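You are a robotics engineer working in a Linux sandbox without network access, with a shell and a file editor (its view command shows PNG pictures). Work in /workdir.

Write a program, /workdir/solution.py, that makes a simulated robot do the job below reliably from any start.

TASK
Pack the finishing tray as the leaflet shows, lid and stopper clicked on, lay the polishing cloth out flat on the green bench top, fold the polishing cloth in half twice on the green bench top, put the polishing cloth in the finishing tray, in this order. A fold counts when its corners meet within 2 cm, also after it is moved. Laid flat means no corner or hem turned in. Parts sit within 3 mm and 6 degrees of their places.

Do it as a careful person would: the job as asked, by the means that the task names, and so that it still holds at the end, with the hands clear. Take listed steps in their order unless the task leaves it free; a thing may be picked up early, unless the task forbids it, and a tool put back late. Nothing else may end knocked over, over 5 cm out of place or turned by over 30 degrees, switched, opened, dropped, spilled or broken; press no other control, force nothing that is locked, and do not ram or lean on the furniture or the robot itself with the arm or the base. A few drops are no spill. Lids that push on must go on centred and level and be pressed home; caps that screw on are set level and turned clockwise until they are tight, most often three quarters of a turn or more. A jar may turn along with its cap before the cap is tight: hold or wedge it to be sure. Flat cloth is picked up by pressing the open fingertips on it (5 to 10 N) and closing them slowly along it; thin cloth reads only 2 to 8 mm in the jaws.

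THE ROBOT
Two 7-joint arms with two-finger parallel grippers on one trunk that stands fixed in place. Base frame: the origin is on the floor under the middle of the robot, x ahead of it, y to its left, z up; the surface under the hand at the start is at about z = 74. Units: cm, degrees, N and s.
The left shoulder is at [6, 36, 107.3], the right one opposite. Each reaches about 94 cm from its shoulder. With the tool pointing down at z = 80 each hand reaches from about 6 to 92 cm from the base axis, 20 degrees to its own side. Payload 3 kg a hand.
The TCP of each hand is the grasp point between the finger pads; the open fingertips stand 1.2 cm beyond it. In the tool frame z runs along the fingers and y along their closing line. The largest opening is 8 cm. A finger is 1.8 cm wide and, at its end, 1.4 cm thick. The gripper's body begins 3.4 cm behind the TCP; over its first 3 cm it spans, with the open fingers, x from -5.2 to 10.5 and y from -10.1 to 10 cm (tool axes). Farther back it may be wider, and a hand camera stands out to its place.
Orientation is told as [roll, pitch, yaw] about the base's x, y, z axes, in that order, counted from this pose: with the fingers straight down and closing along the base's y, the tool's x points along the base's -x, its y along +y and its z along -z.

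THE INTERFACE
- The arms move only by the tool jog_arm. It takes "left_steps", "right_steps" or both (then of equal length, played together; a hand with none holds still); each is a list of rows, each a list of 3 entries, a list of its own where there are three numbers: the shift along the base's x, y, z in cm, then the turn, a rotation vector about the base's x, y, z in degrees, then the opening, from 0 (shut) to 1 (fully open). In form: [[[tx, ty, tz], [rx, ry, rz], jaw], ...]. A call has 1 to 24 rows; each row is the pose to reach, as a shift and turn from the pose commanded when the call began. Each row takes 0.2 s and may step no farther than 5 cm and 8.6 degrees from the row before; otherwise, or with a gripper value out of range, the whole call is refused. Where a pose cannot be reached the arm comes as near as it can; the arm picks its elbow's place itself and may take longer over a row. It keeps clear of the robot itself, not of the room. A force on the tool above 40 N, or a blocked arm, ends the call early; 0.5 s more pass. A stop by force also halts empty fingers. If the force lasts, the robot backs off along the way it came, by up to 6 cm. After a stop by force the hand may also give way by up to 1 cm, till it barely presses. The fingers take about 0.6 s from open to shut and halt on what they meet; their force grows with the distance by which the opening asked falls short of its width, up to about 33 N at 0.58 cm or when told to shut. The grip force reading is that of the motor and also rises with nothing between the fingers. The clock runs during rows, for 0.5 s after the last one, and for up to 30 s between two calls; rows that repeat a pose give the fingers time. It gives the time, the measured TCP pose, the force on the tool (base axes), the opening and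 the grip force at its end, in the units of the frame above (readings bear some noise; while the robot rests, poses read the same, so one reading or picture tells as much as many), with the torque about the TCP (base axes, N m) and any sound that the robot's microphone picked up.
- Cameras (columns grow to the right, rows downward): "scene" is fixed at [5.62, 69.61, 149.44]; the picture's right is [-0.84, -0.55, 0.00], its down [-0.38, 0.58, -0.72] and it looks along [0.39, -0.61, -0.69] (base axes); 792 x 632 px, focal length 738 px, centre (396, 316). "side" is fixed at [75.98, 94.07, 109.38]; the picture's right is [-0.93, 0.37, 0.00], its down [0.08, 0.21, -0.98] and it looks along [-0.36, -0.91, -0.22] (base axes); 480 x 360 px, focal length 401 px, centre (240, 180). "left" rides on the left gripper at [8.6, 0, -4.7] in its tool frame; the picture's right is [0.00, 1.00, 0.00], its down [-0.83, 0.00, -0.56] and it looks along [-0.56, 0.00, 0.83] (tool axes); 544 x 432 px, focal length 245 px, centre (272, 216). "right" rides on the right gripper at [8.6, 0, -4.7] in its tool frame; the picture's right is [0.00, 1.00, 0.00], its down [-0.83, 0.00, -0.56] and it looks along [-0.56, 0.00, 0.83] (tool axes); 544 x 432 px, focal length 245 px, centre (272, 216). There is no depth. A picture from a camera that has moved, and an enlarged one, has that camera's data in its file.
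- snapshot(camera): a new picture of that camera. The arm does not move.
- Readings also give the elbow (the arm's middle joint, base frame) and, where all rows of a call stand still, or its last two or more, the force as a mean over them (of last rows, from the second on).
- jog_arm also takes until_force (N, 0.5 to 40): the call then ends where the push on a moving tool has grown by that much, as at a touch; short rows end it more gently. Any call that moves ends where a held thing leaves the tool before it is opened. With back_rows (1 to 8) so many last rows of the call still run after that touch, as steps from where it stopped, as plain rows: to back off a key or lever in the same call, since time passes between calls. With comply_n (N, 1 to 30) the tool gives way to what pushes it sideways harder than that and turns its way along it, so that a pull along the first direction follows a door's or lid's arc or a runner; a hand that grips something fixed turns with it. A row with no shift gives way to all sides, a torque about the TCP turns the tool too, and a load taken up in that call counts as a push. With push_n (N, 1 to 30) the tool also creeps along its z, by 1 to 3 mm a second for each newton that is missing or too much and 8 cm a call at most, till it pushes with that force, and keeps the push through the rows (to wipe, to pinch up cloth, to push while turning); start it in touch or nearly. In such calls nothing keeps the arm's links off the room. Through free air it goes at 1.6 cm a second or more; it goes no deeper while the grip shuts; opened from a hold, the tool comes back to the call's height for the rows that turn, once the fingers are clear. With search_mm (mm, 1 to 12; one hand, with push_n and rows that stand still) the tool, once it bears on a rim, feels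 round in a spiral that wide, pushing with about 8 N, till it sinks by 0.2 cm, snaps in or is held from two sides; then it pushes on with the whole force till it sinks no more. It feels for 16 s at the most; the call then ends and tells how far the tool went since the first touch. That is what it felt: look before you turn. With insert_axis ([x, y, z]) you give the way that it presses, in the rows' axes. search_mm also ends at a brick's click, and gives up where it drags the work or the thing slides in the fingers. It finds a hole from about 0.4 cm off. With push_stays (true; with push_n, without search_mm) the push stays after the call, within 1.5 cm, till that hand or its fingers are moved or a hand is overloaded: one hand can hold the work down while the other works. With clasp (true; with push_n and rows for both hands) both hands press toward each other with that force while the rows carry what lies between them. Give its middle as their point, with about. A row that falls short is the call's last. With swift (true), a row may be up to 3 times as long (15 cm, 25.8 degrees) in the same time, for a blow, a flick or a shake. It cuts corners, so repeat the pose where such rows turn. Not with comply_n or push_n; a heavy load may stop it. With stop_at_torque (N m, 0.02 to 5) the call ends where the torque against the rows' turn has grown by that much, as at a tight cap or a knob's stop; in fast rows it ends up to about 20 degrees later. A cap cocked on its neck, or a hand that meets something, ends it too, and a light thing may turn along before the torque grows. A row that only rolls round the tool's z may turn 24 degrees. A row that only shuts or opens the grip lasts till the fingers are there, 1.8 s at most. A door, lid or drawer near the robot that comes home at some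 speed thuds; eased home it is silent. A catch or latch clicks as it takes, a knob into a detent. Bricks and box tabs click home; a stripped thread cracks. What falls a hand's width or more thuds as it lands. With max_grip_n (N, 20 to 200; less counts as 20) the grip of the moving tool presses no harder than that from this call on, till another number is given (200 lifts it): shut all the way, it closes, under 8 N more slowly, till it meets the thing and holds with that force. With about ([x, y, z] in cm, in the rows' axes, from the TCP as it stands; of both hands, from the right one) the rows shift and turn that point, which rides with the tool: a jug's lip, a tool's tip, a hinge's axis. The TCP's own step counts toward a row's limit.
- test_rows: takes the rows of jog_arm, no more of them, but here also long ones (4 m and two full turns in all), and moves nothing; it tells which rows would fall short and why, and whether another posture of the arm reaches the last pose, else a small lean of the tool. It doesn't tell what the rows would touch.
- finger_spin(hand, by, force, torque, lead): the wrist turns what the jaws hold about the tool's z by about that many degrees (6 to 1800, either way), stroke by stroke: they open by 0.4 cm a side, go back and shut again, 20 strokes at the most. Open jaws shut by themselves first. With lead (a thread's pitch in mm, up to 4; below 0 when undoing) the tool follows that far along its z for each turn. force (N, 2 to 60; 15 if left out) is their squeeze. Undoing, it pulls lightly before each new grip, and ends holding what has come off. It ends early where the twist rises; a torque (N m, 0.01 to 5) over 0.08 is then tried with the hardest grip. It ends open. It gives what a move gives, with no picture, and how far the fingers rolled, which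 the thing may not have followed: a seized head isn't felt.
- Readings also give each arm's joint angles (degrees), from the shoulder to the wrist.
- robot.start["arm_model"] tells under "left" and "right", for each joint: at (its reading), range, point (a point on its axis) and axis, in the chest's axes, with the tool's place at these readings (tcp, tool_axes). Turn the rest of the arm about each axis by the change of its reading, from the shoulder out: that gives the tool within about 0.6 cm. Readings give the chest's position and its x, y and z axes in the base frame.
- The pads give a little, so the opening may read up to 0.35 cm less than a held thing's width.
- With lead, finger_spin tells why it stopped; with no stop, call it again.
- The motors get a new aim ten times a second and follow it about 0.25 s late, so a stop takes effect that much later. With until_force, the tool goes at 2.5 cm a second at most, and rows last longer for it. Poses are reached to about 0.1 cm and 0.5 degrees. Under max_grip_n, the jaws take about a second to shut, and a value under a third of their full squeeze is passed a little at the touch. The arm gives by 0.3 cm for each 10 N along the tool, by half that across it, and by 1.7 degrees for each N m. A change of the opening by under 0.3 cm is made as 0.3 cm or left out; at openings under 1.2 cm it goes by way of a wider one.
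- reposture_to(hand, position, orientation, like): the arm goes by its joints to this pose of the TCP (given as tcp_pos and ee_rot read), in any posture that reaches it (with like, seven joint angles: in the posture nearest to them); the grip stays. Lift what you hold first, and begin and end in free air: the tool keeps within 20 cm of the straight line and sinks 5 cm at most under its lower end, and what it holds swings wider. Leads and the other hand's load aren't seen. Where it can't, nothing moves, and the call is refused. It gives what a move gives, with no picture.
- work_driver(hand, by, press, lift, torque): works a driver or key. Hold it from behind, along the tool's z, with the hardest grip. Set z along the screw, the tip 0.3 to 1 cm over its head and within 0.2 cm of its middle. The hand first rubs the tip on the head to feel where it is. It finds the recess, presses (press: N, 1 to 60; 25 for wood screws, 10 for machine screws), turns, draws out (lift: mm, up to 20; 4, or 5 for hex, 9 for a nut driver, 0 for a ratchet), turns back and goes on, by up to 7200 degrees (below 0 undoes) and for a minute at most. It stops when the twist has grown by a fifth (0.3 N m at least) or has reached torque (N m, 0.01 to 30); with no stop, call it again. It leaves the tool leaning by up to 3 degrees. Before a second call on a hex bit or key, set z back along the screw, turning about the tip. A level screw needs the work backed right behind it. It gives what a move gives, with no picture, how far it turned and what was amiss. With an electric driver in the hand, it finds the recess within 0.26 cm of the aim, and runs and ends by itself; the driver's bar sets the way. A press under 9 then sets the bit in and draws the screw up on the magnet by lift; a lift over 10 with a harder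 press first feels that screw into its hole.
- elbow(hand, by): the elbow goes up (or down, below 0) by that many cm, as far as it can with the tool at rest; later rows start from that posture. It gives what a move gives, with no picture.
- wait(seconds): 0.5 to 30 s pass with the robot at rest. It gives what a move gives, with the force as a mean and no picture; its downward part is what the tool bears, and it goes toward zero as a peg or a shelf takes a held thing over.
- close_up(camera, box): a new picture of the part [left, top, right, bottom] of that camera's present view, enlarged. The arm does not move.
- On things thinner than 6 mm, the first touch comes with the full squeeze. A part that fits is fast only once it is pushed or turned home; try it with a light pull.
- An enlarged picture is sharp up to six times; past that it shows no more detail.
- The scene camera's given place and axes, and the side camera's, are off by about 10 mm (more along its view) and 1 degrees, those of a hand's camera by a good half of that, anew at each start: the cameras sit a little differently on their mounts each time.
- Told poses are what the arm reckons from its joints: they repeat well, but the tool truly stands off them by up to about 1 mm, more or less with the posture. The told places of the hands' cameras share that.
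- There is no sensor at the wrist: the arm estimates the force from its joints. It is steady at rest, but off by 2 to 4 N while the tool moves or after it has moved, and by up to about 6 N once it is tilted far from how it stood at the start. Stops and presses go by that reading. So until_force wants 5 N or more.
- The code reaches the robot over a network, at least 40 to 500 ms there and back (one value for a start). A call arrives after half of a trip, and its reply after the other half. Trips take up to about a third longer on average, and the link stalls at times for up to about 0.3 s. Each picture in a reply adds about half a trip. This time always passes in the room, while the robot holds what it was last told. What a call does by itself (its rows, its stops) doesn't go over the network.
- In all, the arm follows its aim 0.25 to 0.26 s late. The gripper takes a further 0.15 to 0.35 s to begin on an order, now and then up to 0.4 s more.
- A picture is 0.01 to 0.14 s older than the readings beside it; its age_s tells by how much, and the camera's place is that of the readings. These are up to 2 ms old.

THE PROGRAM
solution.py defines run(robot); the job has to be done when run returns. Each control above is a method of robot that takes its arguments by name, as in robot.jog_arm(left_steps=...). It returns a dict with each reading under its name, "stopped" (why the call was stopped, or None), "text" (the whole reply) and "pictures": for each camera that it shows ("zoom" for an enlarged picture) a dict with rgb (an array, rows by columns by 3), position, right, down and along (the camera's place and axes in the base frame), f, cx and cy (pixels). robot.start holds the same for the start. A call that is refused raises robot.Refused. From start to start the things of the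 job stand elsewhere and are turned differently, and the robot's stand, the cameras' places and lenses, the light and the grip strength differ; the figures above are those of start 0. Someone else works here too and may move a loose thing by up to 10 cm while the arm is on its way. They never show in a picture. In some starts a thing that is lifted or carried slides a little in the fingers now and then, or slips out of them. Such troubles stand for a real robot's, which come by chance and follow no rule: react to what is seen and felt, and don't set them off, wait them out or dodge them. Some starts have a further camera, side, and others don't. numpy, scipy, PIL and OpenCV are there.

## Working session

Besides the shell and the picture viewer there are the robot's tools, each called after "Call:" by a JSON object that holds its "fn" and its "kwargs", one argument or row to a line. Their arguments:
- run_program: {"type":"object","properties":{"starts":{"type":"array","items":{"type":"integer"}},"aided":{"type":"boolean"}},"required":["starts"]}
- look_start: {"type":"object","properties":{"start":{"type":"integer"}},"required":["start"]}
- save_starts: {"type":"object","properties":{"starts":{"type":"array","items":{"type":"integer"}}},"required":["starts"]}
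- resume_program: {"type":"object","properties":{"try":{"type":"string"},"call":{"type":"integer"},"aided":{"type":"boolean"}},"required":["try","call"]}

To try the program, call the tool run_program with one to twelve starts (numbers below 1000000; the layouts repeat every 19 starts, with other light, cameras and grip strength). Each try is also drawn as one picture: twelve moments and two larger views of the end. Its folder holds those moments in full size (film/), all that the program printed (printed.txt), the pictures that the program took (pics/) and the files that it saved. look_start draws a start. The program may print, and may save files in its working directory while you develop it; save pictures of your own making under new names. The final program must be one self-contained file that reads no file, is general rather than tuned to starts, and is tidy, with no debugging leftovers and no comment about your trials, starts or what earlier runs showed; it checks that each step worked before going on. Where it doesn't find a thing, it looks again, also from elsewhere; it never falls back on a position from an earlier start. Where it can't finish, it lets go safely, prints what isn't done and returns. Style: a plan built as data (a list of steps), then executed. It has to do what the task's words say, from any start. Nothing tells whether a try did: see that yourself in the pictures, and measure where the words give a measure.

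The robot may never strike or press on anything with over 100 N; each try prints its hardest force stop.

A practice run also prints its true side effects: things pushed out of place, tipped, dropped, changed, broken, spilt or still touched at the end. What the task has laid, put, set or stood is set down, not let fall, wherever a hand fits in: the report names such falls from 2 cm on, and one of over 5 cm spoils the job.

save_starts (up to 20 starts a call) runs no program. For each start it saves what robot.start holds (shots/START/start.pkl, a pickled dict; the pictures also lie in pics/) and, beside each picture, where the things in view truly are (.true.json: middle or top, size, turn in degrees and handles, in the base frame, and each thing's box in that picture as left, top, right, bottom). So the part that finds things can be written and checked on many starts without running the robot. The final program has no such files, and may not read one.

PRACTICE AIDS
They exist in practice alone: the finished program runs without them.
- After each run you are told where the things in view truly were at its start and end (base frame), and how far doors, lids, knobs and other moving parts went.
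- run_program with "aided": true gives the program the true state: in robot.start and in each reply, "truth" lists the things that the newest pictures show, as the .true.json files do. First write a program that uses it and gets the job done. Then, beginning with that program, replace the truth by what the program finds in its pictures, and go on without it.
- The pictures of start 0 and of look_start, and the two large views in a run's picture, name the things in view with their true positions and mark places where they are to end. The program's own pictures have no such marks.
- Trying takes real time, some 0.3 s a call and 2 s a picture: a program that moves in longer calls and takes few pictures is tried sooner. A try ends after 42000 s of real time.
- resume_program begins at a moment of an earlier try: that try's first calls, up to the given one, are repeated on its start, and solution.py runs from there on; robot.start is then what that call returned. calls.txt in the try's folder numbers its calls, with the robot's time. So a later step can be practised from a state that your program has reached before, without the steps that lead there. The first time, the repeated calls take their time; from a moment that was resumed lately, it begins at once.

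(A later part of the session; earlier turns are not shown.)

```bash
cd /workdir && cat src/c_see* src/d_parts*
```

```text
# ---------------------------------------------------------------- colours and calibration

def hsv(rgb, blur=0.8):
    """Hue in degrees, saturation and value from 0 to 1."""
    smooth = cv2.GaussianBlur(rgb.astype(np.float32) / 255, (0, 0), blur)
    return np.moveaxis(cv2.cvtColor(smooth, cv2.COLOR_RGB2HSV), -1, 0)


def is_bench(rgb):
    hue, sat, val = hsv(rgb, 2.0)
    return (hue > 75) & (hue < 190) & (sat > 0.1) & (val > 0.08)


def white_balance(views):
    """Channel gains that give the bench top its own green."""
    seen = np.median(np.concatenate([v.rgb[is_bench(v.rgb)] for v in views]), 0)
    return BENCH_TINT * seen[1] / seen


def colours(view):
    """Masks of the colours that the things of the job have."""
    hue, sat, val = hsv(view.rgb)
    green = (hue > 85) & (hue < 185) & (sat > 0.11) & (val > 0.05)
    level = np.median(val[green]) if green.any() else 0.3
    hue = wrap(hue)
    return {
        "green": green,
        "yellow": (hue > 39) & (hue < 66) & (sat > 0.4),
        "red": (hue > -20) & (hue < 11) & (sat > 0.42),
        "brown": (hue > 8) & (hue < 27) & (sat > 0.45) & (val < 1.5 * level),
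        "tan": (hue > 22) & (hue < 41) & (sat > 0.33) & (sat < 0.72),
        "black": ~green & (sat < 0.33) & (val < 0.85 * level),
        "white": ~green & (sat < 0.22) & (val > 0.95 * level),
    }


def bench_texture(view, grid):
    """The bench's speckle as seen from straight above, and where it is in view."""
    points = grid.points(BENCH_Z)
    seen = cv2.erode(is_bench(view.rgb).astype(np.uint8), np.ones((5, 5), np.uint8))
    seen = view.sample(seen, points) > 0
    grey = np.log(view.sample(view.rgb[..., :2].astype(np.float32).mean(-1), points) + 8)
    weight = seen.astype(np.float32)
    coarse = cv2.GaussianBlur(grey * weight, (0, 0), 8) / (cv2.GaussianBlur(weight, (0, 0), 8) + 1e-4)
    return cv2.GaussianBlur((grey - coarse) * weight, (0, 0), 1.2), seen


def peak(score):
    """The best place in a score image, to a fraction of a cell."""
    r, c = np.unravel_index(np.argmax(score), score.shape)
    if not (0 < r < score.shape[0] - 1 and 0 < c < score.shape[1] - 1):
        return None
    lines = (score[r - 1:r + 2, c], score[r, c - 1:c + 2])
    return np.array([r, c]) + [0.5 * (a - z) / min(a - 2 * m + z, -1e-9) for a, m, z in lines]


def speckle_matches(views, grid, reach, half=24):
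    """Pixel pairs (view, pixel, view, pixel) that show the same spot of the bench."""
    maps = [bench_texture(v, grid) for v in views]
    whole = [cv2.erode(seen.astype(np.uint8), np.ones((2 * half + 1,) * 2, np.uint8)) > 0 for _, seen in maps]
    wide = half + int(reach / grid.cell)
    matches = []
    for i in range(len(views)):
        for j in range(i):
            for r in range(wide, grid.shape[0] - wide, 28):
                for c in range(wide, grid.shape[1] - wide, 28):
                    if not (whole[i][r, c] and whole[j][r, c]):
                        continue
                    score = cv2.matchTemplate(maps[j][0][r - wide:r + wide + 1, c - wide:c + wide + 1],
                                              maps[i][0][r - half:r + half + 1, c - half:c + half + 1],
                                              cv2.TM_CCOEFF_NORMED)
                    best = peak(score) if score.max() > 0.45 else None
                    if best is not None:
                        spots = grid.world([[r, c], np.array([r, c]) + best - (wide - half)], BENCH_Z)
                        matches.append((i, views[i].project(spots[0]), j, views[j].project(spots[1])))
    return matches


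def fit_mount(views, centre):
    """The camera's offset on its mount that makes the views agree, the misfit and the match count."""
    grid = Grid(np.array(centre[:2]) - 20, np.array(centre[:2]) + 20, 0.1)
    correction = np.zeros(6)
    for reach, tolerance in ((3.5, 0.3), (1.0, 0.06), (0.5, 0.04)):
        matches = speckle_matches(views, grid, reach)
        if len(matches) < 20:
            return correction, np.inf, len(matches)
        first, a, second, b = (np.array(column) for column in zip(*matches))

        def misfit(trial):
            gaps = np.zeros((len(matches), 2))
            for k, view in enumerate(views):
                view.correct(trial)
                gaps[first == k] += view.on_plane(a[first == k], BENCH_Z)[:, :2]
                gaps[second == k] -= view.on_plane(b[second == k], BENCH_Z)[:, :2]
            return np.concatenate([gaps.ravel(), 0.05 * trial])

        correction = optimize.least_squares(misfit, correction, loss="cauchy", f_scale=tolerance).x
        error = np.median(np.abs(misfit(correction)))
    return correction, error, len(matches)


# ---------------------------------------------------------------- the kit's parts

def ring(radius, z, centre=(0.0, 0.0)):
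    angles = np.linspace(0, 2 * np.pi, 48, endpoint=False)
    return np.column_stack([centre[0] + radius * np.cos(angles), centre[1] + radius * np.sin(angles),
                            np.full(48, float(z))])


def frame(length, width, z, centre=(0.0, 0.0)):
    return np.array([[centre[0] + a * length / 2, centre[1] + b * width / 2, z]
                     for a, b in ((1, 1), (-1, 1), (-1, -1), (1, -1))], float)


def solid(*loops):
    return np.concatenate(loops)


def drum(radius, low, high):
    return solid(ring(radius, low), ring(radius, high))


@dataclass(frozen=True, eq=False)
class Part:
    """Heights count from the part's foot.

    grip and head are (width, height) of the places to hold it by when it stands and when it has fallen.
    Each outline is a point set whose hull shows as an edge; each paint is one whose hull has these colours
    (none for bare metal).
    A patch (colours, height, inner radius, outer radius, weight) is a ring that tells the part from afar.
    """
    name: str
    height: float
    radius: float
    grip: tuple
    outlines: tuple
    paints: tuple
    patches: tuple
    round: bool = True
    head: tuple = None
    tilts: tuple = (0,)

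    @property
    def hull(self):
        return solid(*self.outlines, *(points for _, points in self.paints))


TIN = Part("wax tin", 4.0, 2.6, (5.2, 3.2), (ring(2.42, 4.0), drum(2.6, 0, 4.0)),
           ((("yellow",), ring(2.42, 4.0)), (("red",), drum(2.6, 0.9, 2.9)),
            ((), drum(2.6, 0, 0.9)), ((), drum(2.6, 2.9, 4.0))),
           (((("yellow",), 4.0, 0.0, 2.1, 1.0), (("yellow",), 4.0, 2.9, 3.6, -1.0)),
            ((("red",), 3.6, 0.0, 0.9, 1.3), (("red",), 3.6, 1.9, 2.8, -1.2))),
           head=(5.2, 2.0), tilts=(0, 90))
LID = Part("wax tin lid", 1.3, 2.9, (5.8, 1.45), (drum(2.9, 0, 1.2),),
           ((("red",), drum(2.9, 0, 1.2)),),
           (((("red",), 1.0, 0.0, 2.6, 1.0), (("red",), 1.0, 3.9, 4.6, -1.0)),))
BOTTLE = Part("teak oil bottle", 8.2, 1.85, (3.7, 5.4), (ring(0.65, 8.2), ring(1.0, 8.2), drum(1.85, 0, 5.4)),
              ((("brown", "white"), solid(drum(1.85, 0, 5.4), ring(1.0, 6.8))), (("brown", "black"), drum(1.0, 6.8, 8.2))),
              (((("brown",), 6.0, 0.0, 1.2, 0.6), (("brown", "white"), 1.0, 0.0, 1.5, 0.2),
                (("brown", "black"), 7.9, 0.0, 0.8, 0.2), (("brown",), 6.0, 3.4, 4.2, -1.0)),
               ((("brown", "white"), 1.9, 0.0, 1.7, 0.45), (("brown",), 1.9, 0.0, 4.0, 1.0),
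                (("brown", "white"), 1.9, 5.2, 6.0, -1.5))),
              head=(2.0, 7.7), tilts=(0, 90))
STOPPER = Part("bottle stopper", 2.4, 1.2, (2.4, 2.3), (drum(1.2, 1.2, 2.3),),
               ((("black",), drum(1.2, 1.2, 2.35)), (("tan",), drum(0.63, 0, 1.2))),
               (((("black",), 2.0, 0.0, 1.0, 1.0), (("black",), 2.0, 2.0, 2.8, -1.5)),
                ((("black", "tan"), 1.2, 0.0, 1.0, 0.25), (("black",), 1.2, 0.0, 1.3, 1.0),
                 (("black",), 1.2, 2.1, 2.7, -1.5)),
                ((("tan",), 2.0, 0.0, 0.4, 0.5), (("black",), 1.2, 0.6, 1.2, 1.0), (("black", "tan"), 1.2, 2.3, 2.9, -1.5))),
               head=(2.4, 1.8), tilts=(0, 65, 90, 180))
BLOCK = Part("cork rubbing block", 3.6, 3.4, (5.6, 3.2), (solid(frame(4.0, 5.6, 0), frame(4.0, 5.6, 3.6)),),
             ((("tan",), solid(frame(4.0, 5.6, 0), frame(4.0, 5.6, 3.6))),),
             (((("tan",), 3.4, 0.0, 1.9, 0.5), (("tan",), 0.2, 0.0, 1.9, 0.5), (("tan",), 1.8, 4.8, 5.6, -1.0)),),
             round=False)
PARTS = (TIN, LID, BOTTLE, STOPPER, BLOCK)

TRAY_SIZE = (30.0, 23.0)
TRAY_HEIGHT = 2.8
BAY_SIDE = 21.4
BAY_FLOOR = 0.6
POCKET_FLOOR = 1.2
CLOTH_BAY = (-3.5, 0.0)
POCKETS = {TIN: (11.1, 7.6), BOTTLE: (11.1, -0.2), BLOCK: (11.1, -7.6)}
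CAP_SEATS = {LID: (TIN, 3.15), STOPPER: (BOTTLE, 7.0)}
TRAY_OUTLINES = (frame(*TRAY_SIZE, TRAY_HEIGHT), frame(BAY_SIDE, BAY_SIDE, TRAY_HEIGHT, CLOTH_BAY),
                 ring(2.72, TRAY_HEIGHT, POCKETS[TIN]), ring(1.97, TRAY_HEIGHT, POCKETS[BOTTLE]),
                 frame(5.8, 4.2, TRAY_HEIGHT, POCKETS[BLOCK]))


@dataclass
class Place:
    """Where a thing is: the middle of its foot, its turn, and its tilt toward the way it is turned."""
    foot: np.ndarray
    yaw: float = 0.0
    tilt: float = 0.0
    score: float = 0.0

    @property
    def axes(self):
        return turn(UP, self.yaw) @ turn(LEFTWARD, self.tilt)

    def point(self, xy=(0.0, 0.0), z=0.0):
        return self.foot + self.axes @ at(xy, z)


def resting(part, ground, yaw=0.0, tilt=0.0):
    """The place of the part when it rests with its middle over this point."""
    place = Place(np.zeros(3), yaw, tilt)
    lowest = (part.hull @ place.axes[2]).min()
    return Place(ground - at(place.point(z=part.height / 2), lowest), yaw, tilt)


class Edges:
    """Scores how well outlines fall on the edges of a picture."""

    def __init__(self, view, blur):
        self.view = view
        smooth = np.log(cv2.GaussianBlur(view.rgb.astype(np.float32), (0, 0), blur) + 20)
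        self.slopes = [cv2.Sobel(smooth, cv2.CV_32F, *order, scale=blur / 8) for order in ((1, 0), (0, 1))]

    def trace(self, outlines, foot, axes, spacing=0.25):
        """Points along the outlines, and the picture's normals at them."""
        points, normals = [], []
        for outline in outlines:
            world = foot + outline @ axes.T
            hull = world[cv2.convexHull(self.view.project(world).astype(np.float32), returnPoints=False).ravel()]
            hull = np.vstack([hull, hull[:1]])
            run = np.r_[0, np.cumsum(np.linalg.norm(np.diff(hull, axis=0), axis=1))]
            stops = np.arange(spacing / 2, run[-1], spacing)
            along = np.column_stack([np.interp(stops, run, hull[:, k]) for k in range(3)])
            pixels = self.view.project(along)
            tangent = np.roll(pixels, -1, 0) - np.roll(pixels, 1, 0)
            points.append(along)
            normals.append(tangent[:, ::-1] * [1, -1] / (np.linalg.norm(tangent, axis=1, keepdims=True) + 1e-9))
        return np.concatenate(points), np.concatenate(normals)

    def score(self, points, normals):
        gx, gy = (self.view.sample(slope, points) for slope in self.slopes)
        across = gx * normals[:, :1] + gy * normals[:, 1:]
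        return np.sqrt(np.linalg.norm(across, axis=-1)).mean(-1)


def refine(view, outlines, guess, reach, spin=0.0):
    """The place near the guess, shifted and spun on the level, at which the outlines fall on edges."""
    middle = solid(*outlines).mean(0)
    outlines = [outline - middle for outline in outlines]
    pivot = guess.foot + guess.axes @ middle
    per_cm = view.f / max((pivot - view.pos) @ view.axes[:, 2], 1.0)
    size = np.linalg.norm(solid(*outlines), axis=1).max()
    cell, turned = reach / 7, 0.0
    while True:
        edges = Edges(view, max(0.9, 0.6 * cell * per_cm))
        steps = np.stack(np.meshgrid(*[np.arange(-7, 8) * cell] * 2, 0.0), -1).reshape(-1, 3)
        notch = np.degrees(1.5 * cell / size)
        best = (-1.0,)
        for angle in np.arange(-np.ceil(spin / notch), np.ceil(spin / notch) + 1) * notch:
            points, normals = edges.trace(outlines, pivot, turn(UP, turned + angle) @ guess.axes)
            scores = edges.score(points + steps[:, None], normals)
            best = max(best, (scores.max(), angle, int(scores.argmax())))
        pivot, turned = pivot + steps[best[2]], turned + best[1]
        if cell < 0.02:
            return Place(pivot - turn(UP, turned) @ guess.axes @ middle, guess.yaw + turned, guess.tilt, best[0])
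        cell, spin = cell / 3.5, min(spin, 1.5 * notch)


def overlap(view, seen, scale, part, place):
    """For each pixel, how well the part's colours match the seen ones with the part's middle shifted there."""
    middle = view.project(place.point(z=part.height / 2))
    hulls = [(view.project(place.foot + points @ place.axes.T) - middle) * scale for _, points in part.paints]
    half = int(np.abs(solid(*hulls)).max()) + 7
    eye = (view.pos - place.foot) @ place.axes[:, 2]
    labels = np.zeros((2 * half + 1,) * 2, np.uint8)
    for k in np.argsort([-abs(points[:, 2].mean() - eye) for _, points in part.paints]):
        corners = cv2.convexHull(np.round(16 * (hulls[k] + half)).astype(np.int32))
        cv2.fillConvexPoly(labels, corners, int(k) + 1 if part.paints[k][0] else 0, shift=4)
    near = ndimage.binary_dilation(labels, iterations=6)
    common = stray = 0.0
    for k, layer in enumerate(seen):
        elsewhere = near & ((labels == 0) | (part is STOPPER) & (labels != k + 1))
        common = common + cv2.filter2D(layer, -1, (labels == k + 1).astype(np.float32), borderType=cv2.BORDER_CONSTANT)
        stray = stray + cv2.filter2D(layer, -1, elsewhere.astype(np.float32), borderType=cv2.BORDER_CONSTANT)
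    return common / (np.count_nonzero(labels) + stray + 1e-6)


def silhouette(view, points, place):
    """The mask of the picture that the hull of these points of a part covers."""
    inside = np.zeros(view.rgb.shape[:2], np.uint8)
    cv2.fillConvexPoly(inside, cv2.convexHull(view.project(place.foot + points @ place.axes.T).astype(np.int32)), 1)
    return inside > 0


def painted_share(view, part, place):
    """How much of the part's first paint shows its colours in the picture."""
    (names, points), masks = part.paints[0], colours(view)
    return np.any([masks[name] for name in names], 0)[silhouette(view, points, place)].mean()


def edge_grain(view):
    """The direction of the edge at each pixel as a complex number, whatever its sign and contrast."""
    gx, gy = Edges(view, 1.3).slopes
    grain = ((gx + 1j * gy) ** 2).sum(-1)
    return grain / (np.abs(grain) + 1e-3)


def recognise(view, part, ground, reach=3.0):
    """The part's exact place and attitude near this point of the ground, or None."""
    scale = min(1.0, 9 * np.linalg.norm(view.pos - ground) / view.f)
    masks = colours(view)
    seen = [cv2.resize(np.any([masks[n] for n in names], 0).astype(np.float32), None, fx=scale, fy=scale,
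                       interpolation=cv2.INTER_AREA) for names, _ in part.paints if names]
    pixels = (np.moveaxis(np.indices(seen[0].shape)[::-1], 0, -1) + 0.5) / scale - 0.5
    attitudes = [(yaw, tilt) for tilt in part.tilts
                 for yaw in (range(0, 360, 15) if tilt % 180 else [0] if part.round else range(0, 180, 10))]
    best = Place(ground)
    for span in (reach, 1.0):
        found = []
        for yaw, tilt in attitudes:
            place = resting(part, ground, yaw, tilt)
            spots = view.on_plane(pixels, place.point(z=part.height / 2)[2])[..., :2]
            score = overlap(view, seen, scale, part, place) * (np.linalg.norm(spots - ground[:2], axis=-1) < span)
            found.append((score.max(), yaw, tilt, spots.reshape(-1, 2)[score.argmax()]))
        score, yaw, tilt, xy = max(found, key=lambda match: match[0])
        ground = at(xy, ground[2])
        best = resting(part, ground, yaw, tilt)
    if score < 0.4:
        return None
    outlines = part.outlines + ((part.paints[1][1],) if best.tilt else ())
    best = refine(view, outlines, best, 0.6, 0.0 if part.round and best.tilt % 180 == 0 else 15.0)
    return best if best.score > 0.15 else None


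def clear_of_fingers(view):
    """The part of a hand camera's picture that the fingers cannot cover."""
    rows = (np.arange(view.rgb.shape[0]) - view.centre[1]) / view.f
    return np.repeat((rows < 0.27)[:, None], view.rgb.shape[1], 1)


def likeness(patches, views, grid, ground):
    """For each cell, how much the views look as if a part with these patches were there (about 0 to 1)."""
    total, count = np.zeros(grid.shape), np.zeros(grid.shape)
    for view in views:
        masks, score = colours(view), np.zeros(grid.shape)
        seen = np.ones(grid.shape, bool)
        for names, z, inner, outer, weight in patches:
            span = np.arange(-np.ceil(outer / grid.cell), np.ceil(outer / grid.cell) + 1) * grid.cell
            radius = np.hypot(*np.meshgrid(span, span))
            kernel = ((radius >= inner) & (radius <= outer)).astype(np.float32)
            points = ground + UP * z
            layer = view.sample(np.any([masks[n] for n in names], 0).astype(np.float32), points)
            score += weight * cv2.filter2D(layer, -1, kernel / kernel.sum())
            if weight > 0:
                visible = view.sample(clear_of_fingers(view).astype(np.float32), points)
                seen &= cv2.filter2D(visible, -1, kernel / kernel.sum()) > 0.95
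        total += score * seen
        count += seen
    return total / np.maximum(count, 1)


def spot(part, views, grid, ground, allowed):
    """The part's rough place among the allowed points of the ground, or None."""
    best = Place(None, score=0.5)
    for patches in part.patches:
        score = ndimage.gaussian_filter(likeness(patches, views, grid, ground), 0.25 / grid.cell) * allowed
        cell = np.unravel_index(np.argmax(score), score.shape)
        if best.score < min(score[cell] - 0.1 * (best.foot is not None), 0.65):
            best = Place(ground[cell], score=score[cell])
    return None if best.foot is None else best


def largest(mask):
    labels, count = ndimage.label(mask)
    return labels == 1 + np.argmax(np.bincount(labels.ravel())[1:]) if count else mask


def vote(views, grid, name, z):
    """The share of the views that see this colour at each cell."""
    points = grid.points(z)
    seen = [view.sample(clear_of_fingers(view).astype(np.float32), points) for view in views]
    hits = [view.sample(colours(view)[name].astype(np.float32), points) for view in views]
    return sum(h * s for h, s in zip(hits, seen)) / np.maximum(sum(seen), 0.5)


def find_tray(views, grid):
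    wood = vote(views, grid, "tan", BENCH_Z + TRAY_HEIGHT) > 0.4
    disc = np.ones((int(6 / grid.cell),) * 2, bool)
    wood = ndimage.binary_fill_holes(ndimage.binary_closing(wood, np.ones((3, 3))))
    labels, count = ndimage.label(ndimage.binary_opening(wood, disc))
    best = None
    for label in range(1, count + 1):
        centre, size, angle = cv2.minAreaRect(grid.world(np.argwhere(labels == label)).astype(np.float32))
        if np.abs(np.sort(size)[::-1] - TRAY_SIZE).max() > 4.5:
            continue
        yaw = wrap(angle + (90 if size[1] > size[0] else 0), 180)
        for view in views:
            for flip in (0, 180):
                place = refine(view, TRAY_OUTLINES, Place(at(centre, BENCH_Z), yaw + flip), 2.0, 3.0)
                best = place if best is None or place.score > best.score else best
    return best


def find_bench(views, grid):
    """The lowest and highest x and y of the green top."""
    green = ndimage.binary_opening(vote(views, grid, "green", BENCH_Z) > 0.3, np.ones((5, 5)))
    cells = grid.world(np.argwhere(largest(green)))
    return np.percentile(cells, 0.1, 0), np.percentile(cells, 99.9, 0)


def find_leaflet(views, grid, bench):
    """The two ends of the line on which the leaflet's face stands on the bench."""
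    xy = grid.points(BENCH_Z)[..., :2]
    on_bench = np.all((xy > bench[0] + 3) & (xy < bench[1] - 2), -1)
    paper = largest(ndimage.binary_opening((vote(views, grid, "white", BENCH_Z) > 0.5) & on_bench))
    columns = np.flatnonzero(paper.any(0))
    if len(columns) * grid.cell < 20:
        return None
    front = grid.world(np.column_stack([paper.argmax(0)[columns], columns]))
    line = optimize.least_squares(lambda p: np.polyval(p, front[:, 1]) - front[:, 0],
                                  [0.0, np.median(front[:, 0])], loss="cauchy", f_scale=0.3).x
    ys = front[np.abs(np.polyval(line, front[:, 1]) - front[:, 0]) < 1.0, 1]
    return np.array([[np.polyval(line, y), y] for y in (ys.min(), ys.max())])
```

```bash
cd /workdir && cat src/e_bench* 
```

```text
# ---------------------------------------------------------------- the workplace

LEAFLET_RISE = np.array([13.4, 0.0, 26.5])
HEAP_HEIGHT = 7.5


def clearance(points, position, axes, opening):
    """The gap between the hand, with its fingers this far apart, and the points."""
    local = (points - position) @ axes
    local[:, 1] = np.abs(local[:, 1])
    half = opening / 2
    boxes = (((-1.0, half, -1.0), (1.0, half + 1.5, TIP)), ((-1.1, half, -3.4), (1.1, half + 2.7, -1.0)),
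             ((-3.6, 0, -11.0), (3.6, 10.3, -3.4)), ((-5.4, 0, -10.0), (10.8, 3.0, -3.4)),
             ((-6.5, 0, -28.0), (6.5, 6.5, -9.0)))
    return min(np.linalg.norm(np.maximum(0, np.maximum(low - local, local - high)), axis=1).min()
               for low, high in map(np.array, boxes))


def hand_points(position, axes):
    """Points on the hand and wrist, for the other hand to keep clear of."""
    body = [[x, y, z] for x in (-3.6, 3.6) for y in np.linspace(-10.3, 10.3, 7) for z in (-3.4, -7, -11)]
    camera = [[x, y, z] for x in (-5.4, 7, 10.8) for y in (-3, 3) for z in (-3.4, -10)]
    wrist = [ring(6.5, z)[::6] for z in (-12, -20, -28)]
    return position + np.vstack([body, camera, *wrist]) @ axes.T


def arm_line(hand, position, axes):
    """Points along the middle of the wrist and the forearm, with the elbow up."""
    wrist = position - 20.7 * axes[:, 2]
    back = SHOULDER[hand] - wrist
    joint = wrist + 8.8 * unit(back - (back @ axes[:, 2]) * axes[:, 2])
    elbow = (joint + SHOULDER[hand]) / 2 + UP * np.sqrt(max(36 ** 2 - stretch(hand, position, axes) ** 2 / 4, 0))
    bends = (position - 10 * axes[:, 2], wrist - 5 * axes[:, 2], joint, elbow)
    return np.vstack([np.linspace(a, b, 10) for a, b in zip(bends, bends[1:])])


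def arms_apart(left, right):
    """Whether the two hands can take these poses at once."""
    gaps = np.linalg.norm(arm_line("left", *left)[:, None] - arm_line("right", *right), axis=-1)
    return gaps.min() > 14.5 and clearance(hand_points(*left), *right, FULL_OPEN / 2) > 1.8


def body_points(part, place):
    """Points on the part's surface, to keep clear of."""
    if part.round:
        layers = [ring(1.2 if part is BOTTLE and z > 6.5 else part.radius, z)[::2]
                  for z in np.arange(part.height, 0, -0.7)]
    else:
        layers = [[[x, y, z] for x in np.linspace(-2, 2, 5) for y in np.linspace(-2.8, 2.8, 7)]
                  for z in np.arange(part.height, 0, -0.9)]
    return place.foot + np.concatenate(layers) @ place.axes.T


def eye_pose(point, yaw, pitch):
    """The tool pose that puts the hand's camera at this point."""
    axes = tool(yaw, pitch)
    return np.asarray(point, float) - axes @ CAMERA_IN_TOOL, axes


class Workplace:
    """What is known of the bench and the things on it, and moves that keep clear of them."""

    def __init__(self, rig):
        self.rig = rig
        self.grid = Grid((10, -80), (105, 68), 0.25)
        self.bench = self.leaflet = self.tray = None
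        self.places = {}
        self.heap = np.zeros((0, 3))

    def backdrop(self):
        """Points on the leaflet, on the one that stands in line with it on the next bench, and on the wall behind them."""
        border = np.array([self.leaflet[:, 0].min() - 3, self.bench[0][1]])
        slope = np.linspace(0, 1, 22)[:, None] * LEAFLET_RISE
        feet = np.vstack([np.linspace(*self.leaflet, 30), np.linspace(border, border - [0, 30], 12)])
        faces = [at(foot, BENCH_Z) + slope for foot in feet]
        flanks = [at(foot, BENCH_Z) + slope * [1, 1, share] for foot in (*self.leaflet, border) for share in np.arange(0, 1, 0.15)]
        wall = [[self.bench[1][0], y, z] for y in np.arange(-80, 70, 4.0) for z in np.arange(75, 135, 4.0)]
        return np.vstack([*faces, *flanks, wall])

    def clutter(self, but=None, give=0.0):
        """Points on the tray's rim, the heaped cloth (pressed down by as much as it may give) and the parts."""
        rim = np.array([[x, y, TRAY_HEIGHT] for x in np.linspace(-15, 15, 31) for y in np.linspace(-11.5, 11.5, 24)
                        if x > 6.9 or x < -14 or abs(y) > 10.6])
        parts = [body_points(part, place) for part, place in self.places.items() if part is not but]
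        return np.vstack([self.tray.foot + rim @ self.tray.axes.T, self.heap - UP * give, *parts])

    def obstacles(self, but=None, give=0.0):
        return np.vstack([self.backdrop(), self.clutter(but, give)])

    def tray_local(self, xy):
        return (np.asarray(xy, float)[..., :2] - self.tray.foot[:2]) @ self.tray.axes[:2, :2]

    def in_bay(self, xy, margin=0.0):
        return np.all(np.abs(self.tray_local(xy) - CLOTH_BAY) < BAY_SIDE / 2 - margin, -1)

    def on_tray(self, xy, margin=0.0):
        return np.all(np.abs(self.tray_local(xy)) < np.array(TRAY_SIZE) / 2 + margin, -1)

    def ground(self, xy):
        """The points of the bench, the tray's bay or its pocketed shelf on which things would rest here."""
        xy = np.asarray(xy, float)[..., :2]
        shelf = self.tray_local(xy)[..., 0] > CLOTH_BAY[0] + BAY_SIDE / 2
        z = BENCH_Z + self.on_tray(xy) * np.where(shelf, TRAY_HEIGHT, BAY_FLOOR)
        return np.concatenate([xy, z[..., None]], -1)

    def open_bench(self, xy, margin=0.0):
        """Whether these points are on the green top, off the tray and not under the leaflet."""
        xy = np.asarray(xy, float)[..., :2]
        inside = np.all((xy > self.bench[0] + margin) & (xy < self.bench[1] - margin), -1)
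        face = np.interp(xy[..., 1], self.leaflet[:, 1], self.leaflet[:, 0])
        behind = ((xy[..., 0] > face - margin) & (xy[..., 1] > self.leaflet[0, 1] - margin)
                  & (xy[..., 1] < self.leaflet[1, 1] + margin))
        return inside & ~self.on_tray(xy, margin) & ~behind

    def travel(self, hand, position, axes, jaw=None, height=None):
        """Go up, across and down, at a height that clears the leaflet."""
        rig = self.rig
        start, first = rig.pos(hand), rig.axes(hand)
        height = max(start[2], position[2]) if height is None else height
        backdrop = self.backdrop()
        poses = [(start + share * (position - start), between(hand, first, axes, share))
                 for share in np.linspace(0.1, 0.9, 9)]
        while height < 112 and min(clearance(backdrop, at(p, height), a, FULL_OPEN) for p, a in poses) < 1.0:
            height += 2.0
        path = [(at(start, height), None, None)] if abs(height - start[2]) > 0.3 else []
        path += [(at(poses[4][0], height), poses[4][1], jaw), (at(position, height), axes, jaw)]
        if abs(height - position[2]) > 0.01:
            path.append((position, axes, jaw))
        if "force" in (rig.follow({hand: path})["stopped"] or ""):
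            raise Trouble(f"the {hand} hand met something on its way")
        if np.linalg.norm(rig.pos(hand) - position) > 1.5:
            self.recover(hand, position, axes)

    def recover(self, hand, position, axes):
        """Reach a pose in free air by way of the joints after the straight way fell short."""
        rig = self.rig
        rig.move(hand, at(rig.pos(hand), max(rig.pos(hand)[2], 100.0)))
        above = at(position, max(position[2], 100.0))
        orientation = Rotation.from_matrix(axes @ TOOL_DOWN).as_euler("xyz", degrees=True)
        try:
            rig.call("reposture_to", hand=hand, position=above.tolist(), orientation=orientation.tolist())
        except rig.robot.Refused as refusal:
            raise Trouble(f"the {hand} hand cannot reach {np.round(position)}") from refusal
        rig.move(hand, position, axes)
        if np.linalg.norm(rig.pos(hand) - position) > 1.5:
            raise Trouble(f"the {hand} hand cannot reach {np.round(position)}")

    def park(self, hand):
        """Put the hand up and out of the other one's way."""
        rest = np.array([38.0, 58.0 * SIDE[hand], 116.0])
        if np.linalg.norm(self.rig.pos(hand) - rest) > 2:
            self.travel(hand, rest, tool(), height=max(self.rig.pos(hand)[2], 102.0))

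    def lift_hands(self, z=102.0):
        rig = self.rig
        if min(rig.pos(h)[2] for h in HANDS) < z - 1:
            rig.follow({h: [(at(rig.pos(h), max(rig.pos(h)[2], z)), None, None)] for h in HANDS})

    def views_from(self, poses):
        """Bring both open hands to these poses, high over the bench, and take their pictures."""
        rig = self.rig
        self.lift_hands()
        crowded = 20 - (rig.pos("left") - rig.pos("right"))[1]
        if crowded > 1:
            rig.follow({h: [(rig.pos(h) + LEFTWARD * SIDE[h] * crowded / 2, None, None)] for h in HANDS})
        rig.follow({h: [((rig.pos(h) + position) / 2, between(h, rig.axes(h), axes, 0.5), 1.0), (position, axes, 1.0)]
                    for h, (position, axes) in poses.items()})
        for h, (position, axes) in poses.items():
            if np.linalg.norm(rig.pos(h) - position) > 6 or angle_between(rig.axes(h), axes) > 15:
                self.recover(h, position, axes)
        return [rig.look(h) for h in HANDS]

    def overview(self, apart=27.0, z=112.0):
        """Pictures of the whole bench from both hands."""
        return [view for x, pitch in ((52.0, -5.0), (46.0, 28.0)) for view in
                self.views_from({h: (np.array([x, apart * SIDE[h], z]), tool(0, pitch)) for h in HANDS})]

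    def map_fixtures(self, views):
        bench = find_bench(views, self.grid)
        leaflet, tray = find_leaflet(views, self.grid, bench), find_tray(views, self.grid)
        if leaflet is None or tray is None:
            raise Trouble("the tray or the leaflet is not in sight")
        self.bench, self.leaflet, self.tray = bench, leaflet, tray

    def view_tray(self):
        """Measure the tray from straight above with the right hand; the picture."""
        for _ in range(2):
            self.park("left")
            was = self.tray.foot
            self.travel("right", *eye_pose(was + UP * 36, 0, 21), jaw=1.0)
            view = self.rig.look("right")
            found = (refine(view, TRAY_OUTLINES, self.tray, 1.5, 2.0), find_tray([view], self.grid))
            self.tray = max(filter(None, found), key=lambda place: place.score)
            log("view_tray", self.tray.foot, "%.1f %.2f" % (self.tray.yaw, self.tray.score))
            if self.tray.score > 0.25 and np.linalg.norm(self.tray.foot - was) < 4:
                return view
            self.map_fixtures(self.overview())
        raise Trouble("the tray cannot be measured")

    def map_things(self, views, parts, ruled_out=()):
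        """Note where these parts and the cloth lie, on the open bench or on the tray."""
        ground = self.ground(self.grid.points(BENCH_Z))
        allowed = self.open_bench(ground, 0.5)
        yellow = (vote(views, self.grid, "yellow", BENCH_Z + 2) > 0.4) & allowed
        cloth = largest(ndimage.binary_opening(yellow, np.ones((5, 5))))
        cells = self.grid.world(np.argwhere(cloth[::4, ::4]) * 4, BENCH_Z)
        depth = ndimage.distance_transform_edt(cloth)[::4, ::4][cloth[::4, ::4]] * self.grid.cell
        tops = np.minimum(3.5 + 1.5 * depth, HEAP_HEIGHT)
        self.heap = np.vstack([cells + np.outer(tops * share, UP) for share in (0.3, 0.65, 1.0)])
        allowed &= ~ndimage.binary_erosion(cloth, iterations=8)
        allowed &= self.open_bench(ground, 3.0) | (ground[..., 0] < self.leaflet[:, 0].max() + 2)
        self.places = {part: place for part, place in self.places.items() if part not in parts}
        for part in sorted(parts, key=lambda part: part is TIN):
            cells = allowed | (self.on_tray(ground, -0.8) & (part is not BLOCK))
            taken = [(place.foot, other.radius + 1.0) for other, place in self.places.items()]
            for xy, radius in taken + [(xy, 2.5) for missed, xy in ruled_out if missed is part]:
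                cells = cells & (np.linalg.norm(ground[..., :2] - xy[:2], axis=-1) > radius)
            place = spot(part, views, self.grid, ground, cells)
            if place is not None:
                self.places[part] = place

    def calibrate(self):
        """Find each hand camera's true seat from views of the bench's speckle."""
        rig = self.rig
        x = float(np.clip(self.leaflet[:, 0].min() - 20, 40, 50))
        low = self.tray.foot[1] + 16
        centres = {"left": np.array([x, low + 44]), "right": np.array([x, low])}
        views = {h: [] for h in HANDS}
        for shift, z, yaw, pitch in (((2, 0), 104, 0, 25), ((2, -8), 87, 0, 0), ((2, 8), 87, 0, 0),
                                     ((0, 6), 89, -75, 10), ((2, 0), 88, 0, 30), ((0, -6), 89, 75, 10)):
            rig.follow({h: [(at(centres[h] + shift, z), tool(yaw, pitch), 1.0)] for h in HANDS})
            for h in HANDS:
                views[h].append(rig.look(h))
        rig.follow({h: [(at(centres[h], 100), tool(), 1.0)] for h in HANDS})
        for h in HANDS:
            correction, misfit, _ = fit_mount(views[h], centres[h])
            if misfit > 0.1 or np.abs(correction).max() > 3.0:
                raise Trouble(f"the {h} camera's views of the bench do not agree")
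            rig.correction[h] = correction

    def survey(self):
        rig = self.rig
        rig.gain = {}
        views = self.overview()
        rig.gain = {h: white_balance(views[k::2]) for k, h in enumerate(HANDS)}
        for view, hand in zip(views, HANDS * 2):
            view.rgb = np.clip(view.rgb * rig.gain[hand], 0, 255).astype(np.uint8)
        self.map_fixtures(views)
        self.calibrate()
        views = self.overview()
        self.map_fixtures(views)
        self.map_things(views, PARTS)
```

```bash
cd /workdir && cat src/f_pack*
```

```text
# ---------------------------------------------------------------- packing the tray

HOVER = 9.0
STAND_OFF = 4.0
ERECTING_PITCH = 40.0
CARRY_GAP = 1.4


@dataclass
class Grasp:
    """A way to take a part and the tilt to set it down in; it is ready if the part can go straight into the tray."""
    cost: float
    hand: str
    position: np.ndarray
    axes: np.ndarray
    width: float
    tilt: float
    ready: bool


def hover_pose(top, axes):
    """A pose from which the camera sees this point well, clear of the fingers and what they hold."""
    return at(top[:2] - STAND_OFF * unit(axes[:2, 0]), max(top[2] + HOVER, 85.5)), axes


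def top_of(part, place):
    return at(place.point(z=part.height / 2), body_points(part, place)[:, 2].max())


def grips(hand, part, place):
    """(yaw, pitch, position, width, tilt to set down in) for each way in which the fingers fit the part as it is."""
    around = bearing(place.foot - SHOULDER[hand]) + np.arange(-170, 171, 10)
    if place.tilt == 0:
        width, height = part.grip
        return [(yaw, pitch, place.foot + UP * (height + np.sin(np.radians(abs(pitch)))), width, 0)
                for pitch in (0, 15, -15, 30, -30) for yaw in (around if part.round else (place.yaw, place.yaw + 180))]
    width, head = part.head[0], place.point(z=part.head[1])
    if place.tilt == 180:
        return [(yaw, pitch, head + UP * 1.0, width, -100 if pitch < -20 else 180) for yaw in around for pitch in (-25, 0, 20)]
    if part is TIN:
        return [(place.yaw + 180, -10, head + UP * 0.5, width, 35)] + [
            (place.yaw + side, pitch, head + UP * 1.0, part.height, 90) for side in (90, -90) for pitch in (15, -15)]
    erecting = (place.yaw, ERECTING_PITCH, head - 0.55 * tool(place.yaw, ERECTING_PITCH)[:, 2], width, 0)
    body = (head, width) if part is STOPPER else (place.point(z=3.4), part.grip[0])
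    return [erecting] + [(place.yaw + flip, pitch, body[0] + UP * 0.3, body[1], place.tilt)
                         for flip in (0, 180) for pitch in (0, 15)]


def grasps(hand, part, place, obstacles):
    """The hand's possible grasps of the part, best first."""
    top, found = top_of(part, place), []
    obstacles = obstacles[np.linalg.norm(obstacles[:, :2] - top[:2], axis=1) < 30]
    for yaw, pitch, position, width, tilt in grips(hand, part, place):
        axes = tool(yaw, pitch)
        hover = hover_pose(top, axes)
        ready = hand == "right" and (pitch == place.tilt == 0 or part is STOPPER and pitch == ERECTING_PITCH)
        if not (reachable(hand, position, axes) and reachable(hand, *hover)):
            continue
        gap = min(clearance(obstacles, position, axes, width + 2.0), clearance(obstacles, *hover, FULL_OPEN))
        if gap > 0.2:
            lean = -1.5 if pitch == ERECTING_PITCH else abs(pitch) / 10
            swivel = abs(wrap(yaw - 0.7 * bearing(place.foot - SHOULDER[hand]))) / 60
            cost = swivel + lean + 3 * max(0, 2.0 - gap) + 3 * (not ready) + 6 * (tilt == 180)
            found.append(Grasp(cost, hand, position, axes, width, tilt, ready))
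    return sorted(found, key=lambda grasp: grasp.cost)


class Packer:
    """Moves the kit's parts from the bench into the tray."""

    def __init__(self, site):
        self.site, self.rig = site, site.rig
        self.packed, self.unreached, self.tried, self.clicked = [], [], set(), set()
        self.part = self.grasp = self.offset = self.attitude = self.imprint = None

    def find(self, part, misses):
        """Look over the whole bench again, and from elsewhere if need be; a spot missed twice is ruled out."""
        site = self.site
        ruled_out = [(part, a) for k, a in enumerate(misses) if any(np.linalg.norm(a - b) < 2.0 for b in misses[:k])]
        for apart, z in ((27.0, 112.0), (17.0, 104.0), (38.0, 106.0)):
            site.map_things(site.overview(apart, z), [p for p in PARTS if p not in self.packed], ruled_out + self.unreached)
            if part in site.places:
                return
        raise Trouble(f"the {part.name} is not in sight")

    def options(self, part):
        """The possible grasps, best first; if there are none, those that brush the top of the heaped cloth."""
        site = self.site
        for give in (0.0, 2.5):
            obstacles = site.obstacles(part, give)
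            found = [grasp for h in HANDS for grasp in grasps(h, part, site.places[part], obstacles)]
            if found:
                break
        return sorted(found, key=lambda grasp: grasp.cost)

    def make_room(self, part):
        """Move the loose part that stands nearest to this one to a free spot."""
        places = self.site.places
        gaps = {other: np.linalg.norm(places[other].foot - places[part].foot) for other in places
                if other is not part and other not in self.packed and self.options(other)}
        if min(gaps.values(), default=np.inf) > 18:
            raise Trouble(f"no hand fits round the {part.name}")
        self.pick_up(min(gaps, key=gaps.get))
        self.relay()

    def measure(self, hand, part, guess):
        """The part's exact place from the hand's present pose, or None if it is not near the guess."""
        middle = guess.point(z=part.height / 2)
        view = self.rig.close_look(hand, middle, max(part.radius, part.height / 2) + 4.5)
        return recognise(view, part, self.site.ground(middle))

    def pick_up(self, part):
        """Find the part and take it with the hand that suits it best."""
        rig, site, misses = self.rig, self.site, []
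        for _ in range(9):
            if part not in site.places:
                self.find(part, misses)
            options = self.options(part)
            if not options:
                self.make_room(part)
                continue
            aim = options[0]
            site.park(OTHER[aim.hand])
            guess = site.places.pop(part)
            self.unreached.append((part, guess.foot))
            site.travel(aim.hand, *hover_pose(top_of(part, guess), aim.axes), jaw=1.0)
            self.unreached.pop()
            place = self.measure(aim.hand, part, guess)
            log("measured", part.name, place, truth(rig, part.name))
            if place is None:
                misses.append(guess.foot[:2])
                continue
            site.places[part] = place
            options = self.options(part)
            near = [g for g in options if g.hand == aim.hand and g.cost < options[0].cost + 1.5
                    and angle_between(g.axes, rig.axes(g.hand)) < 25]
            if near and self.take(part, site.places.pop(part), near[0]):
                return
        raise Trouble(f"the {part.name} could not be picked up")

    def fetch(self, part):
        """Get the part into the right hand, by way of a better spot on the bench where that is needed."""
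        for _ in range(5):
            self.pick_up(part)
            if self.grasp.ready:
                return
            self.relay()
        raise Trouble(f"the {part.name} could not be stood up")

    def take(self, part, place, grasp):
        """Close the fingers on the part; False if it has been moved meanwhile or was missed."""
        rig, hand = self.rig, grasp.hand
        opening = min(1.0, (grasp.width + 2.0) / FULL_OPEN)
        above = at(grasp.position, top_of(part, place)[2] + tip_height(grasp.axes) + 1.5)
        rig.follow({hand: [(at(above, rig.pos(hand)[2]), grasp.axes, opening), (above, None, None)]}, step=3.0)
        view = rig.close_look(hand, place.point(z=part.height / 2), max(part.radius, part.height / 2) + 3.0)
        again = refine(view, part.outlines, place, 0.7)
        if (again.score > 0.13 and np.linalg.norm(again.foot - place.foot) < 0.45
                and not rig.move(hand, grasp.position, grasp.axes, step=0.5, until_force=9.0)["stopped"]):
            rig.follow({hand: [(None, None, (grasp.width + 0.3) / FULL_OPEN), (None, None, 0.0)]})
            axes = rig.axes(hand)
            yaw = yaw_of(hand, axes)
            quarters = round(wrap(place.yaw - yaw) / 90) if place.tilt % 180 else 0
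            self.part, self.grasp = part, grasp
            self.offset = (place.foot - rig.pos(hand)) @ axes * [1, 0, 1]
            self.attitude = axes.T @ Place(place.foot, yaw + 90 * quarters, place.tilt).axes
            if self.holding():
                view = rig.look(hand)
                inside = silhouette(view, part.hull, place)
                self.imprint = inside, edge_grain(view)[inside]
                in_hand(self, "taken")
                return True
            rig.move(hand, jaw=opening)
        self.part = None
        rig.move(hand, above + UP * HOVER)
        return False

    def holding(self):
        return abs(self.rig.width(self.grasp.hand) - self.grasp.width + 0.1) < 0.45

    def has_slid(self):
        """Whether the load's edges no longer lie where the hand's camera saw them when it was gripped."""
        inside, before = self.imprint
        now = edge_grain(self.rig.look(self.grasp.hand))[inside]
        match = np.vdot(before, now).real / (np.linalg.norm(before) * np.linalg.norm(now))
        log("match", self.part.name, round(match, 2))
        in_hand(self, "held")
        return match < 0.4

    def tool_pose(self, place):
        """The tool pose that puts the held part in this place."""
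        axes = place.axes @ self.attitude.T
        return place.foot - axes @ self.offset, axes

    def route(self, position, axes, bends):
        """Poses that carry the load there on a bent line, each as low as the things beneath it allow."""
        rig, hand = self.rig, self.grasp.hand
        start, clutter, obstacles = rig.pos(hand), self.site.clutter(), self.site.obstacles()
        way, load = position[:2] - start[:2], self.offset + self.part.hull @ self.attitude.T
        poses, heights = [], []
        for share in np.linspace(0, 1, int(np.linalg.norm(way) / 2.5) + 6):
            xy = start[:2] + share * way + bends @ np.sin(np.pi * share * np.array([1, 2])) * across(unit(way))
            now = between(hand, rig.axes(hand), axes, share)
            hang = max(-(load @ now[2]).min(), tip_height(now), -hand_points(np.zeros(3), now)[:, 2].min())
            beneath = np.linalg.norm(clutter[:, :2] - xy, axis=1) < np.linalg.norm(load @ now[:2].T, axis=1).max() + 1.5
            z = clutter[beneath, 2].max(initial=BENCH_Z) + CARRY_GAP + hang
            near = obstacles[np.linalg.norm(obstacles[:, :2] - xy, axis=1) < 30]
            while z < 112 and clearance(near, at(xy, z), now, self.grasp.width) < 1.2:
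                z += 0.8
            poses.append((xy, now))
            heights.append(z)
        heights = np.array(heights)
        heights[-1] = max(heights[-1], position[2])
        steps = np.abs(np.subtract.outer(*[np.arange(len(heights))] * 2))
        heights = (heights - 3.5 * np.maximum(steps - 1, 0)).max(1)
        return [(at(xy, z), now, None) for (xy, now), z in zip(poses, heights)]

    def carry(self, position, axes):
        """Carry the held part there by the way that keeps it lowest over the bench."""
        rig, hand = self.rig, self.grasp.hand

        def cost(bends, path):
            points = np.array([pose[0] for pose in path])
            overhang = np.maximum(self.site.bench[0][0] + 7 - points[:, 0], 0)
            awkward = [not reachable(hand, *pose[:2]) for pose in path]
            return points[:, 2].sum() + np.abs(bends).sum() / 3 + 2 * overhang.sum() + 10 * np.sum(awkward)

        routes = [(bends, self.route(position, axes, bends)) for bends in product((0, 6, -6, 12, -12), (0, 5, -5))]
        path = min(routes, key=lambda route: cost(*route))[1]
        rig.follow({hand: path + [(position, axes, None)]}, step=3.0)
        if self.holding() and np.linalg.norm(rig.pos(hand) - position) > 1.5:
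            self.site.recover(hand, position, axes)
        if not self.holding():
            raise Trouble(f"the {self.part.name} left the fingers")

    def touch_down(self, hand, position, axes):
        """Lower the hand gently to the first touch, at most a little past this pose; how far above it that was."""
        self.rig.move(hand, position - UP * 1.3, axes, step=0.3, until_force=6.0)
        return self.rig.pos(hand)[2] - position[2]

    def let_go(self):
        rig, hand = self.rig, self.grasp.hand
        rig.move(hand, jaw=(self.grasp.width + 1.4) / FULL_OPEN)
        rig.move(hand, rig.pos(hand) + UP * HOVER, step=2.0)
        self.part = None

    def relay(self):
        """Set the held part down on a free spot, in an attitude nearer to the one that the right hand needs."""
        site, part, hand, tilt = self.site, self.part, self.grasp.hand, self.grasp.tilt
        points = site.obstacles()
        wish = np.array([np.clip(site.leaflet[:, 0].min() - 17, 40.0, 48.0), max(site.tray.foot[1] + 30, -4.0)])
        spots = np.array([wish + (dx, dy) for dx in np.arange(-10, 11, 2.0) for dy in np.arange(-10, 25, 2.0)])
        spots = spots[site.open_bench(spots, 6.0)]
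        room = np.array([np.linalg.norm(points[:, :2] - xy, axis=1).min() for xy in spots])
        for xy in spots[np.argsort(np.linalg.norm(spots - wish, axis=1) + 6 * np.maximum(0, 12.5 - room))][:40]:
            for yaw in (-20, 20, -60, -100, 60, -160, 160, 100):
                place = resting(part, at(xy, BENCH_Z), yaw, tilt)
                position, axes = self.tool_pose(place)
                rise = max(0.0, BENCH_Z + 0.2 - hand_points(position, axes)[:, 2].min())
                after = resting(part, at(xy, BENCH_Z), yaw + 180 * (tilt < 0), 90 if tilt < 0 else 0 if tilt < 45 else tilt)
                if (rise < 1.5 and reachable(hand, position, axes)
                        and clearance(points, position, axes, self.grasp.width + 1.4) > 1.0
                        and any(g.ready or after.tilt for g in grasps("right", part, after, points)[:1])):
                    self.carry(position + UP * (rise + CARRY_GAP), axes)
                    self.touch_down(hand, position + UP * (rise + 1.3 * (rise > 0)), axes)
                    self.let_go()
                    site.places[part] = after
                    return
        raise Trouble(f"there is no room to set the {part.name} down")

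    def home(self, part):
        """Where the leaflet shows the part."""
        if part in CAP_SEATS:
            base, rise = CAP_SEATS[part]
            return Place(self.site.places[base].foot + UP * rise, self.site.tray.yaw)
        tray = self.site.tray
        return Place(tray.point(POCKETS[part], POCKET_FLOOR), tray.yaw + (0.0 if part.round else 90.0))

    def inspect(self, part):
        """Look down on the part's place, measuring the tray and what is packed in it; the enlarged picture."""
        rig, site = self.rig, self.site
        top = self.home(CAP_SEATS.get(part, [part])[0]).foot
        top[2] = self.home(part).foot[2] + part.height
        site.travel("right", *hover_pose(top, tool(site.tray.yaw)), jaw=1.0, height=max(top[2] + HOVER, rig.pos("right")[2], 91.0))
        site.tray = refine(rig.look("right"), TRAY_OUTLINES[1:], site.tray, 0.8, 1.0)
        log("tray", site.tray)
        for packed in self.packed:
            site.places[packed] = self.home(packed)
        return rig.close_look("right", self.home(part).point(z=part.height / 2), part.radius + 4.0)

    def sighted(self, part, view):
        """Whether the picture shows the part in its place; its exact place is then noted."""
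        home = self.home(part)
        seen = refine(view, part.outlines, home, 0.6)
        share = painted_share(view, part, seen)
        log("sighted", part.name, np.round(seen.foot - home.foot, 2), round(seen.score, 2), round(share, 2), truth(self.rig, part.name))
        if seen.score < 0.24 or share < 0.6 or np.linalg.norm(seen.foot - home.foot) > 0.45:
            return False
        if part is BLOCK and not self.feel_top(part, home, back_off=True):
            return False
        self.site.places[part] = seen
        return True

    def feel_top(self, part, home, back_off=False):
        """Whether the shut fingertips meet the part's top at the height that it has in its place."""
        rig, axes = self.rig, tool(home.yaw)
        position = home.point(z=part.height + TIP)
        rig.follow({"right": [(position + UP * 7, axes, 0.0)] + [(position + UP * 1.8, axes, 0.0)] * 2}, step=2.0)
        early = self.touch_down("right", position, axes)
        log("felt", part.name, round(early, 2))
        if back_off:
            rig.move("right", position + UP * 7)
        return abs(early) < 0.9

    def insert(self, part, home):
        """Lower the held part into its pocket, or on to its base, and let go of it."""
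        rig = self.rig
        base, rise = CAP_SEATS.get(part, (None, POCKET_FLOOR))
        depth = (base.height if base else TRAY_HEIGHT) - rise
        position, axes = self.tool_pose(home)
        self.carry(position + UP * (depth + CARRY_GAP), axes)
        if self.has_slid():
            self.offset = self.offset - 1.2 * UP @ axes
            if base:
                raise Trouble(f"the {part.name} slid in the fingers")
        for _ in range(3):
            rig.move("right", position + UP * (depth + 0.5), axes, step=1.0, until_force=8.0)
            if np.linalg.norm((rig.pos("right") - position)[:2]) < 0.06:
                break
        if self.touch_down("right", position, axes) > depth / 2:
            self.push(12.0, search_mm=5, insert_axis=[0, 0, -1])
        log(part.name, "short", round(rig.pos("right")[2] - position[2], 2), rig.heard)
        if not -1.0 < rig.pos("right")[2] - position[2] < depth / 2:
            rig.move("right", rig.pos("right") + UP * 2.5)
            raise Trouble(f"the {part.name} does not go into its place")
        self.let_go()

    def push(self, force, **search):
        still = [[[0, 0, 0], [0, 0, 0], self.rig.jaw["right"]]] * 8
        self.rig.call("jog_arm", right_steps=still, push_n=force, **search)

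    def press_home(self, part, home):
        """Press on the middle of the cap with the shut fingertips until it clicks."""
        rig = self.rig
        if self.feel_top(part, home):
            for force in (18.0, 30.0):
                if "snap" not in rig.heard:
                    self.push(force)
        log(part.name, "pressed", rig.heard)
        rig.move("right", rig.pos("right") + UP * 4)

    def pack(self, part):
        """Put the part where the leaflet shows it, and click it on if it is a cap."""
        rig, site = self.rig, self.site
        site.view_tray()
        view = self.inspect(part)
        if part in CAP_SEATS:
            base = CAP_SEATS[part][0]
            site.places[base] = refine(view, base.outlines, site.places[base], 0.4)
        home, rig.heard = self.home(part), ""
        if part not in self.tried or not self.sighted(part, view):
            self.tried.add(part)
            self.fetch(part)
            rig.heard = ""
            self.insert(part, home)
        if part in CAP_SEATS and "snap" not in rig.heard:
            self.press_home(part, home)
        if "snap" in rig.heard:
            self.clicked.add(part)
        if not self.sighted(part, self.inspect(part)):
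            raise Trouble(f"the {part.name} does not sit in its place")
        if part in CAP_SEATS and part not in self.clicked:
            raise Trouble(f"the {part.name} has not clicked on")
        self.packed.append(part)

    def put_aside(self):
        """After a failed step, set down what the hand may still hold: on a free spot, or else where it is."""
        try:
            if self.part is not None and self.holding():
                self.relay()
        finally:
            if self.part is not None and self.holding():
                hand = self.grasp.hand
                self.touch_down(hand, at(self.rig.pos(hand), BENCH_Z + 3), self.rig.axes(hand))
                self.let_go()
            self.part = None
```

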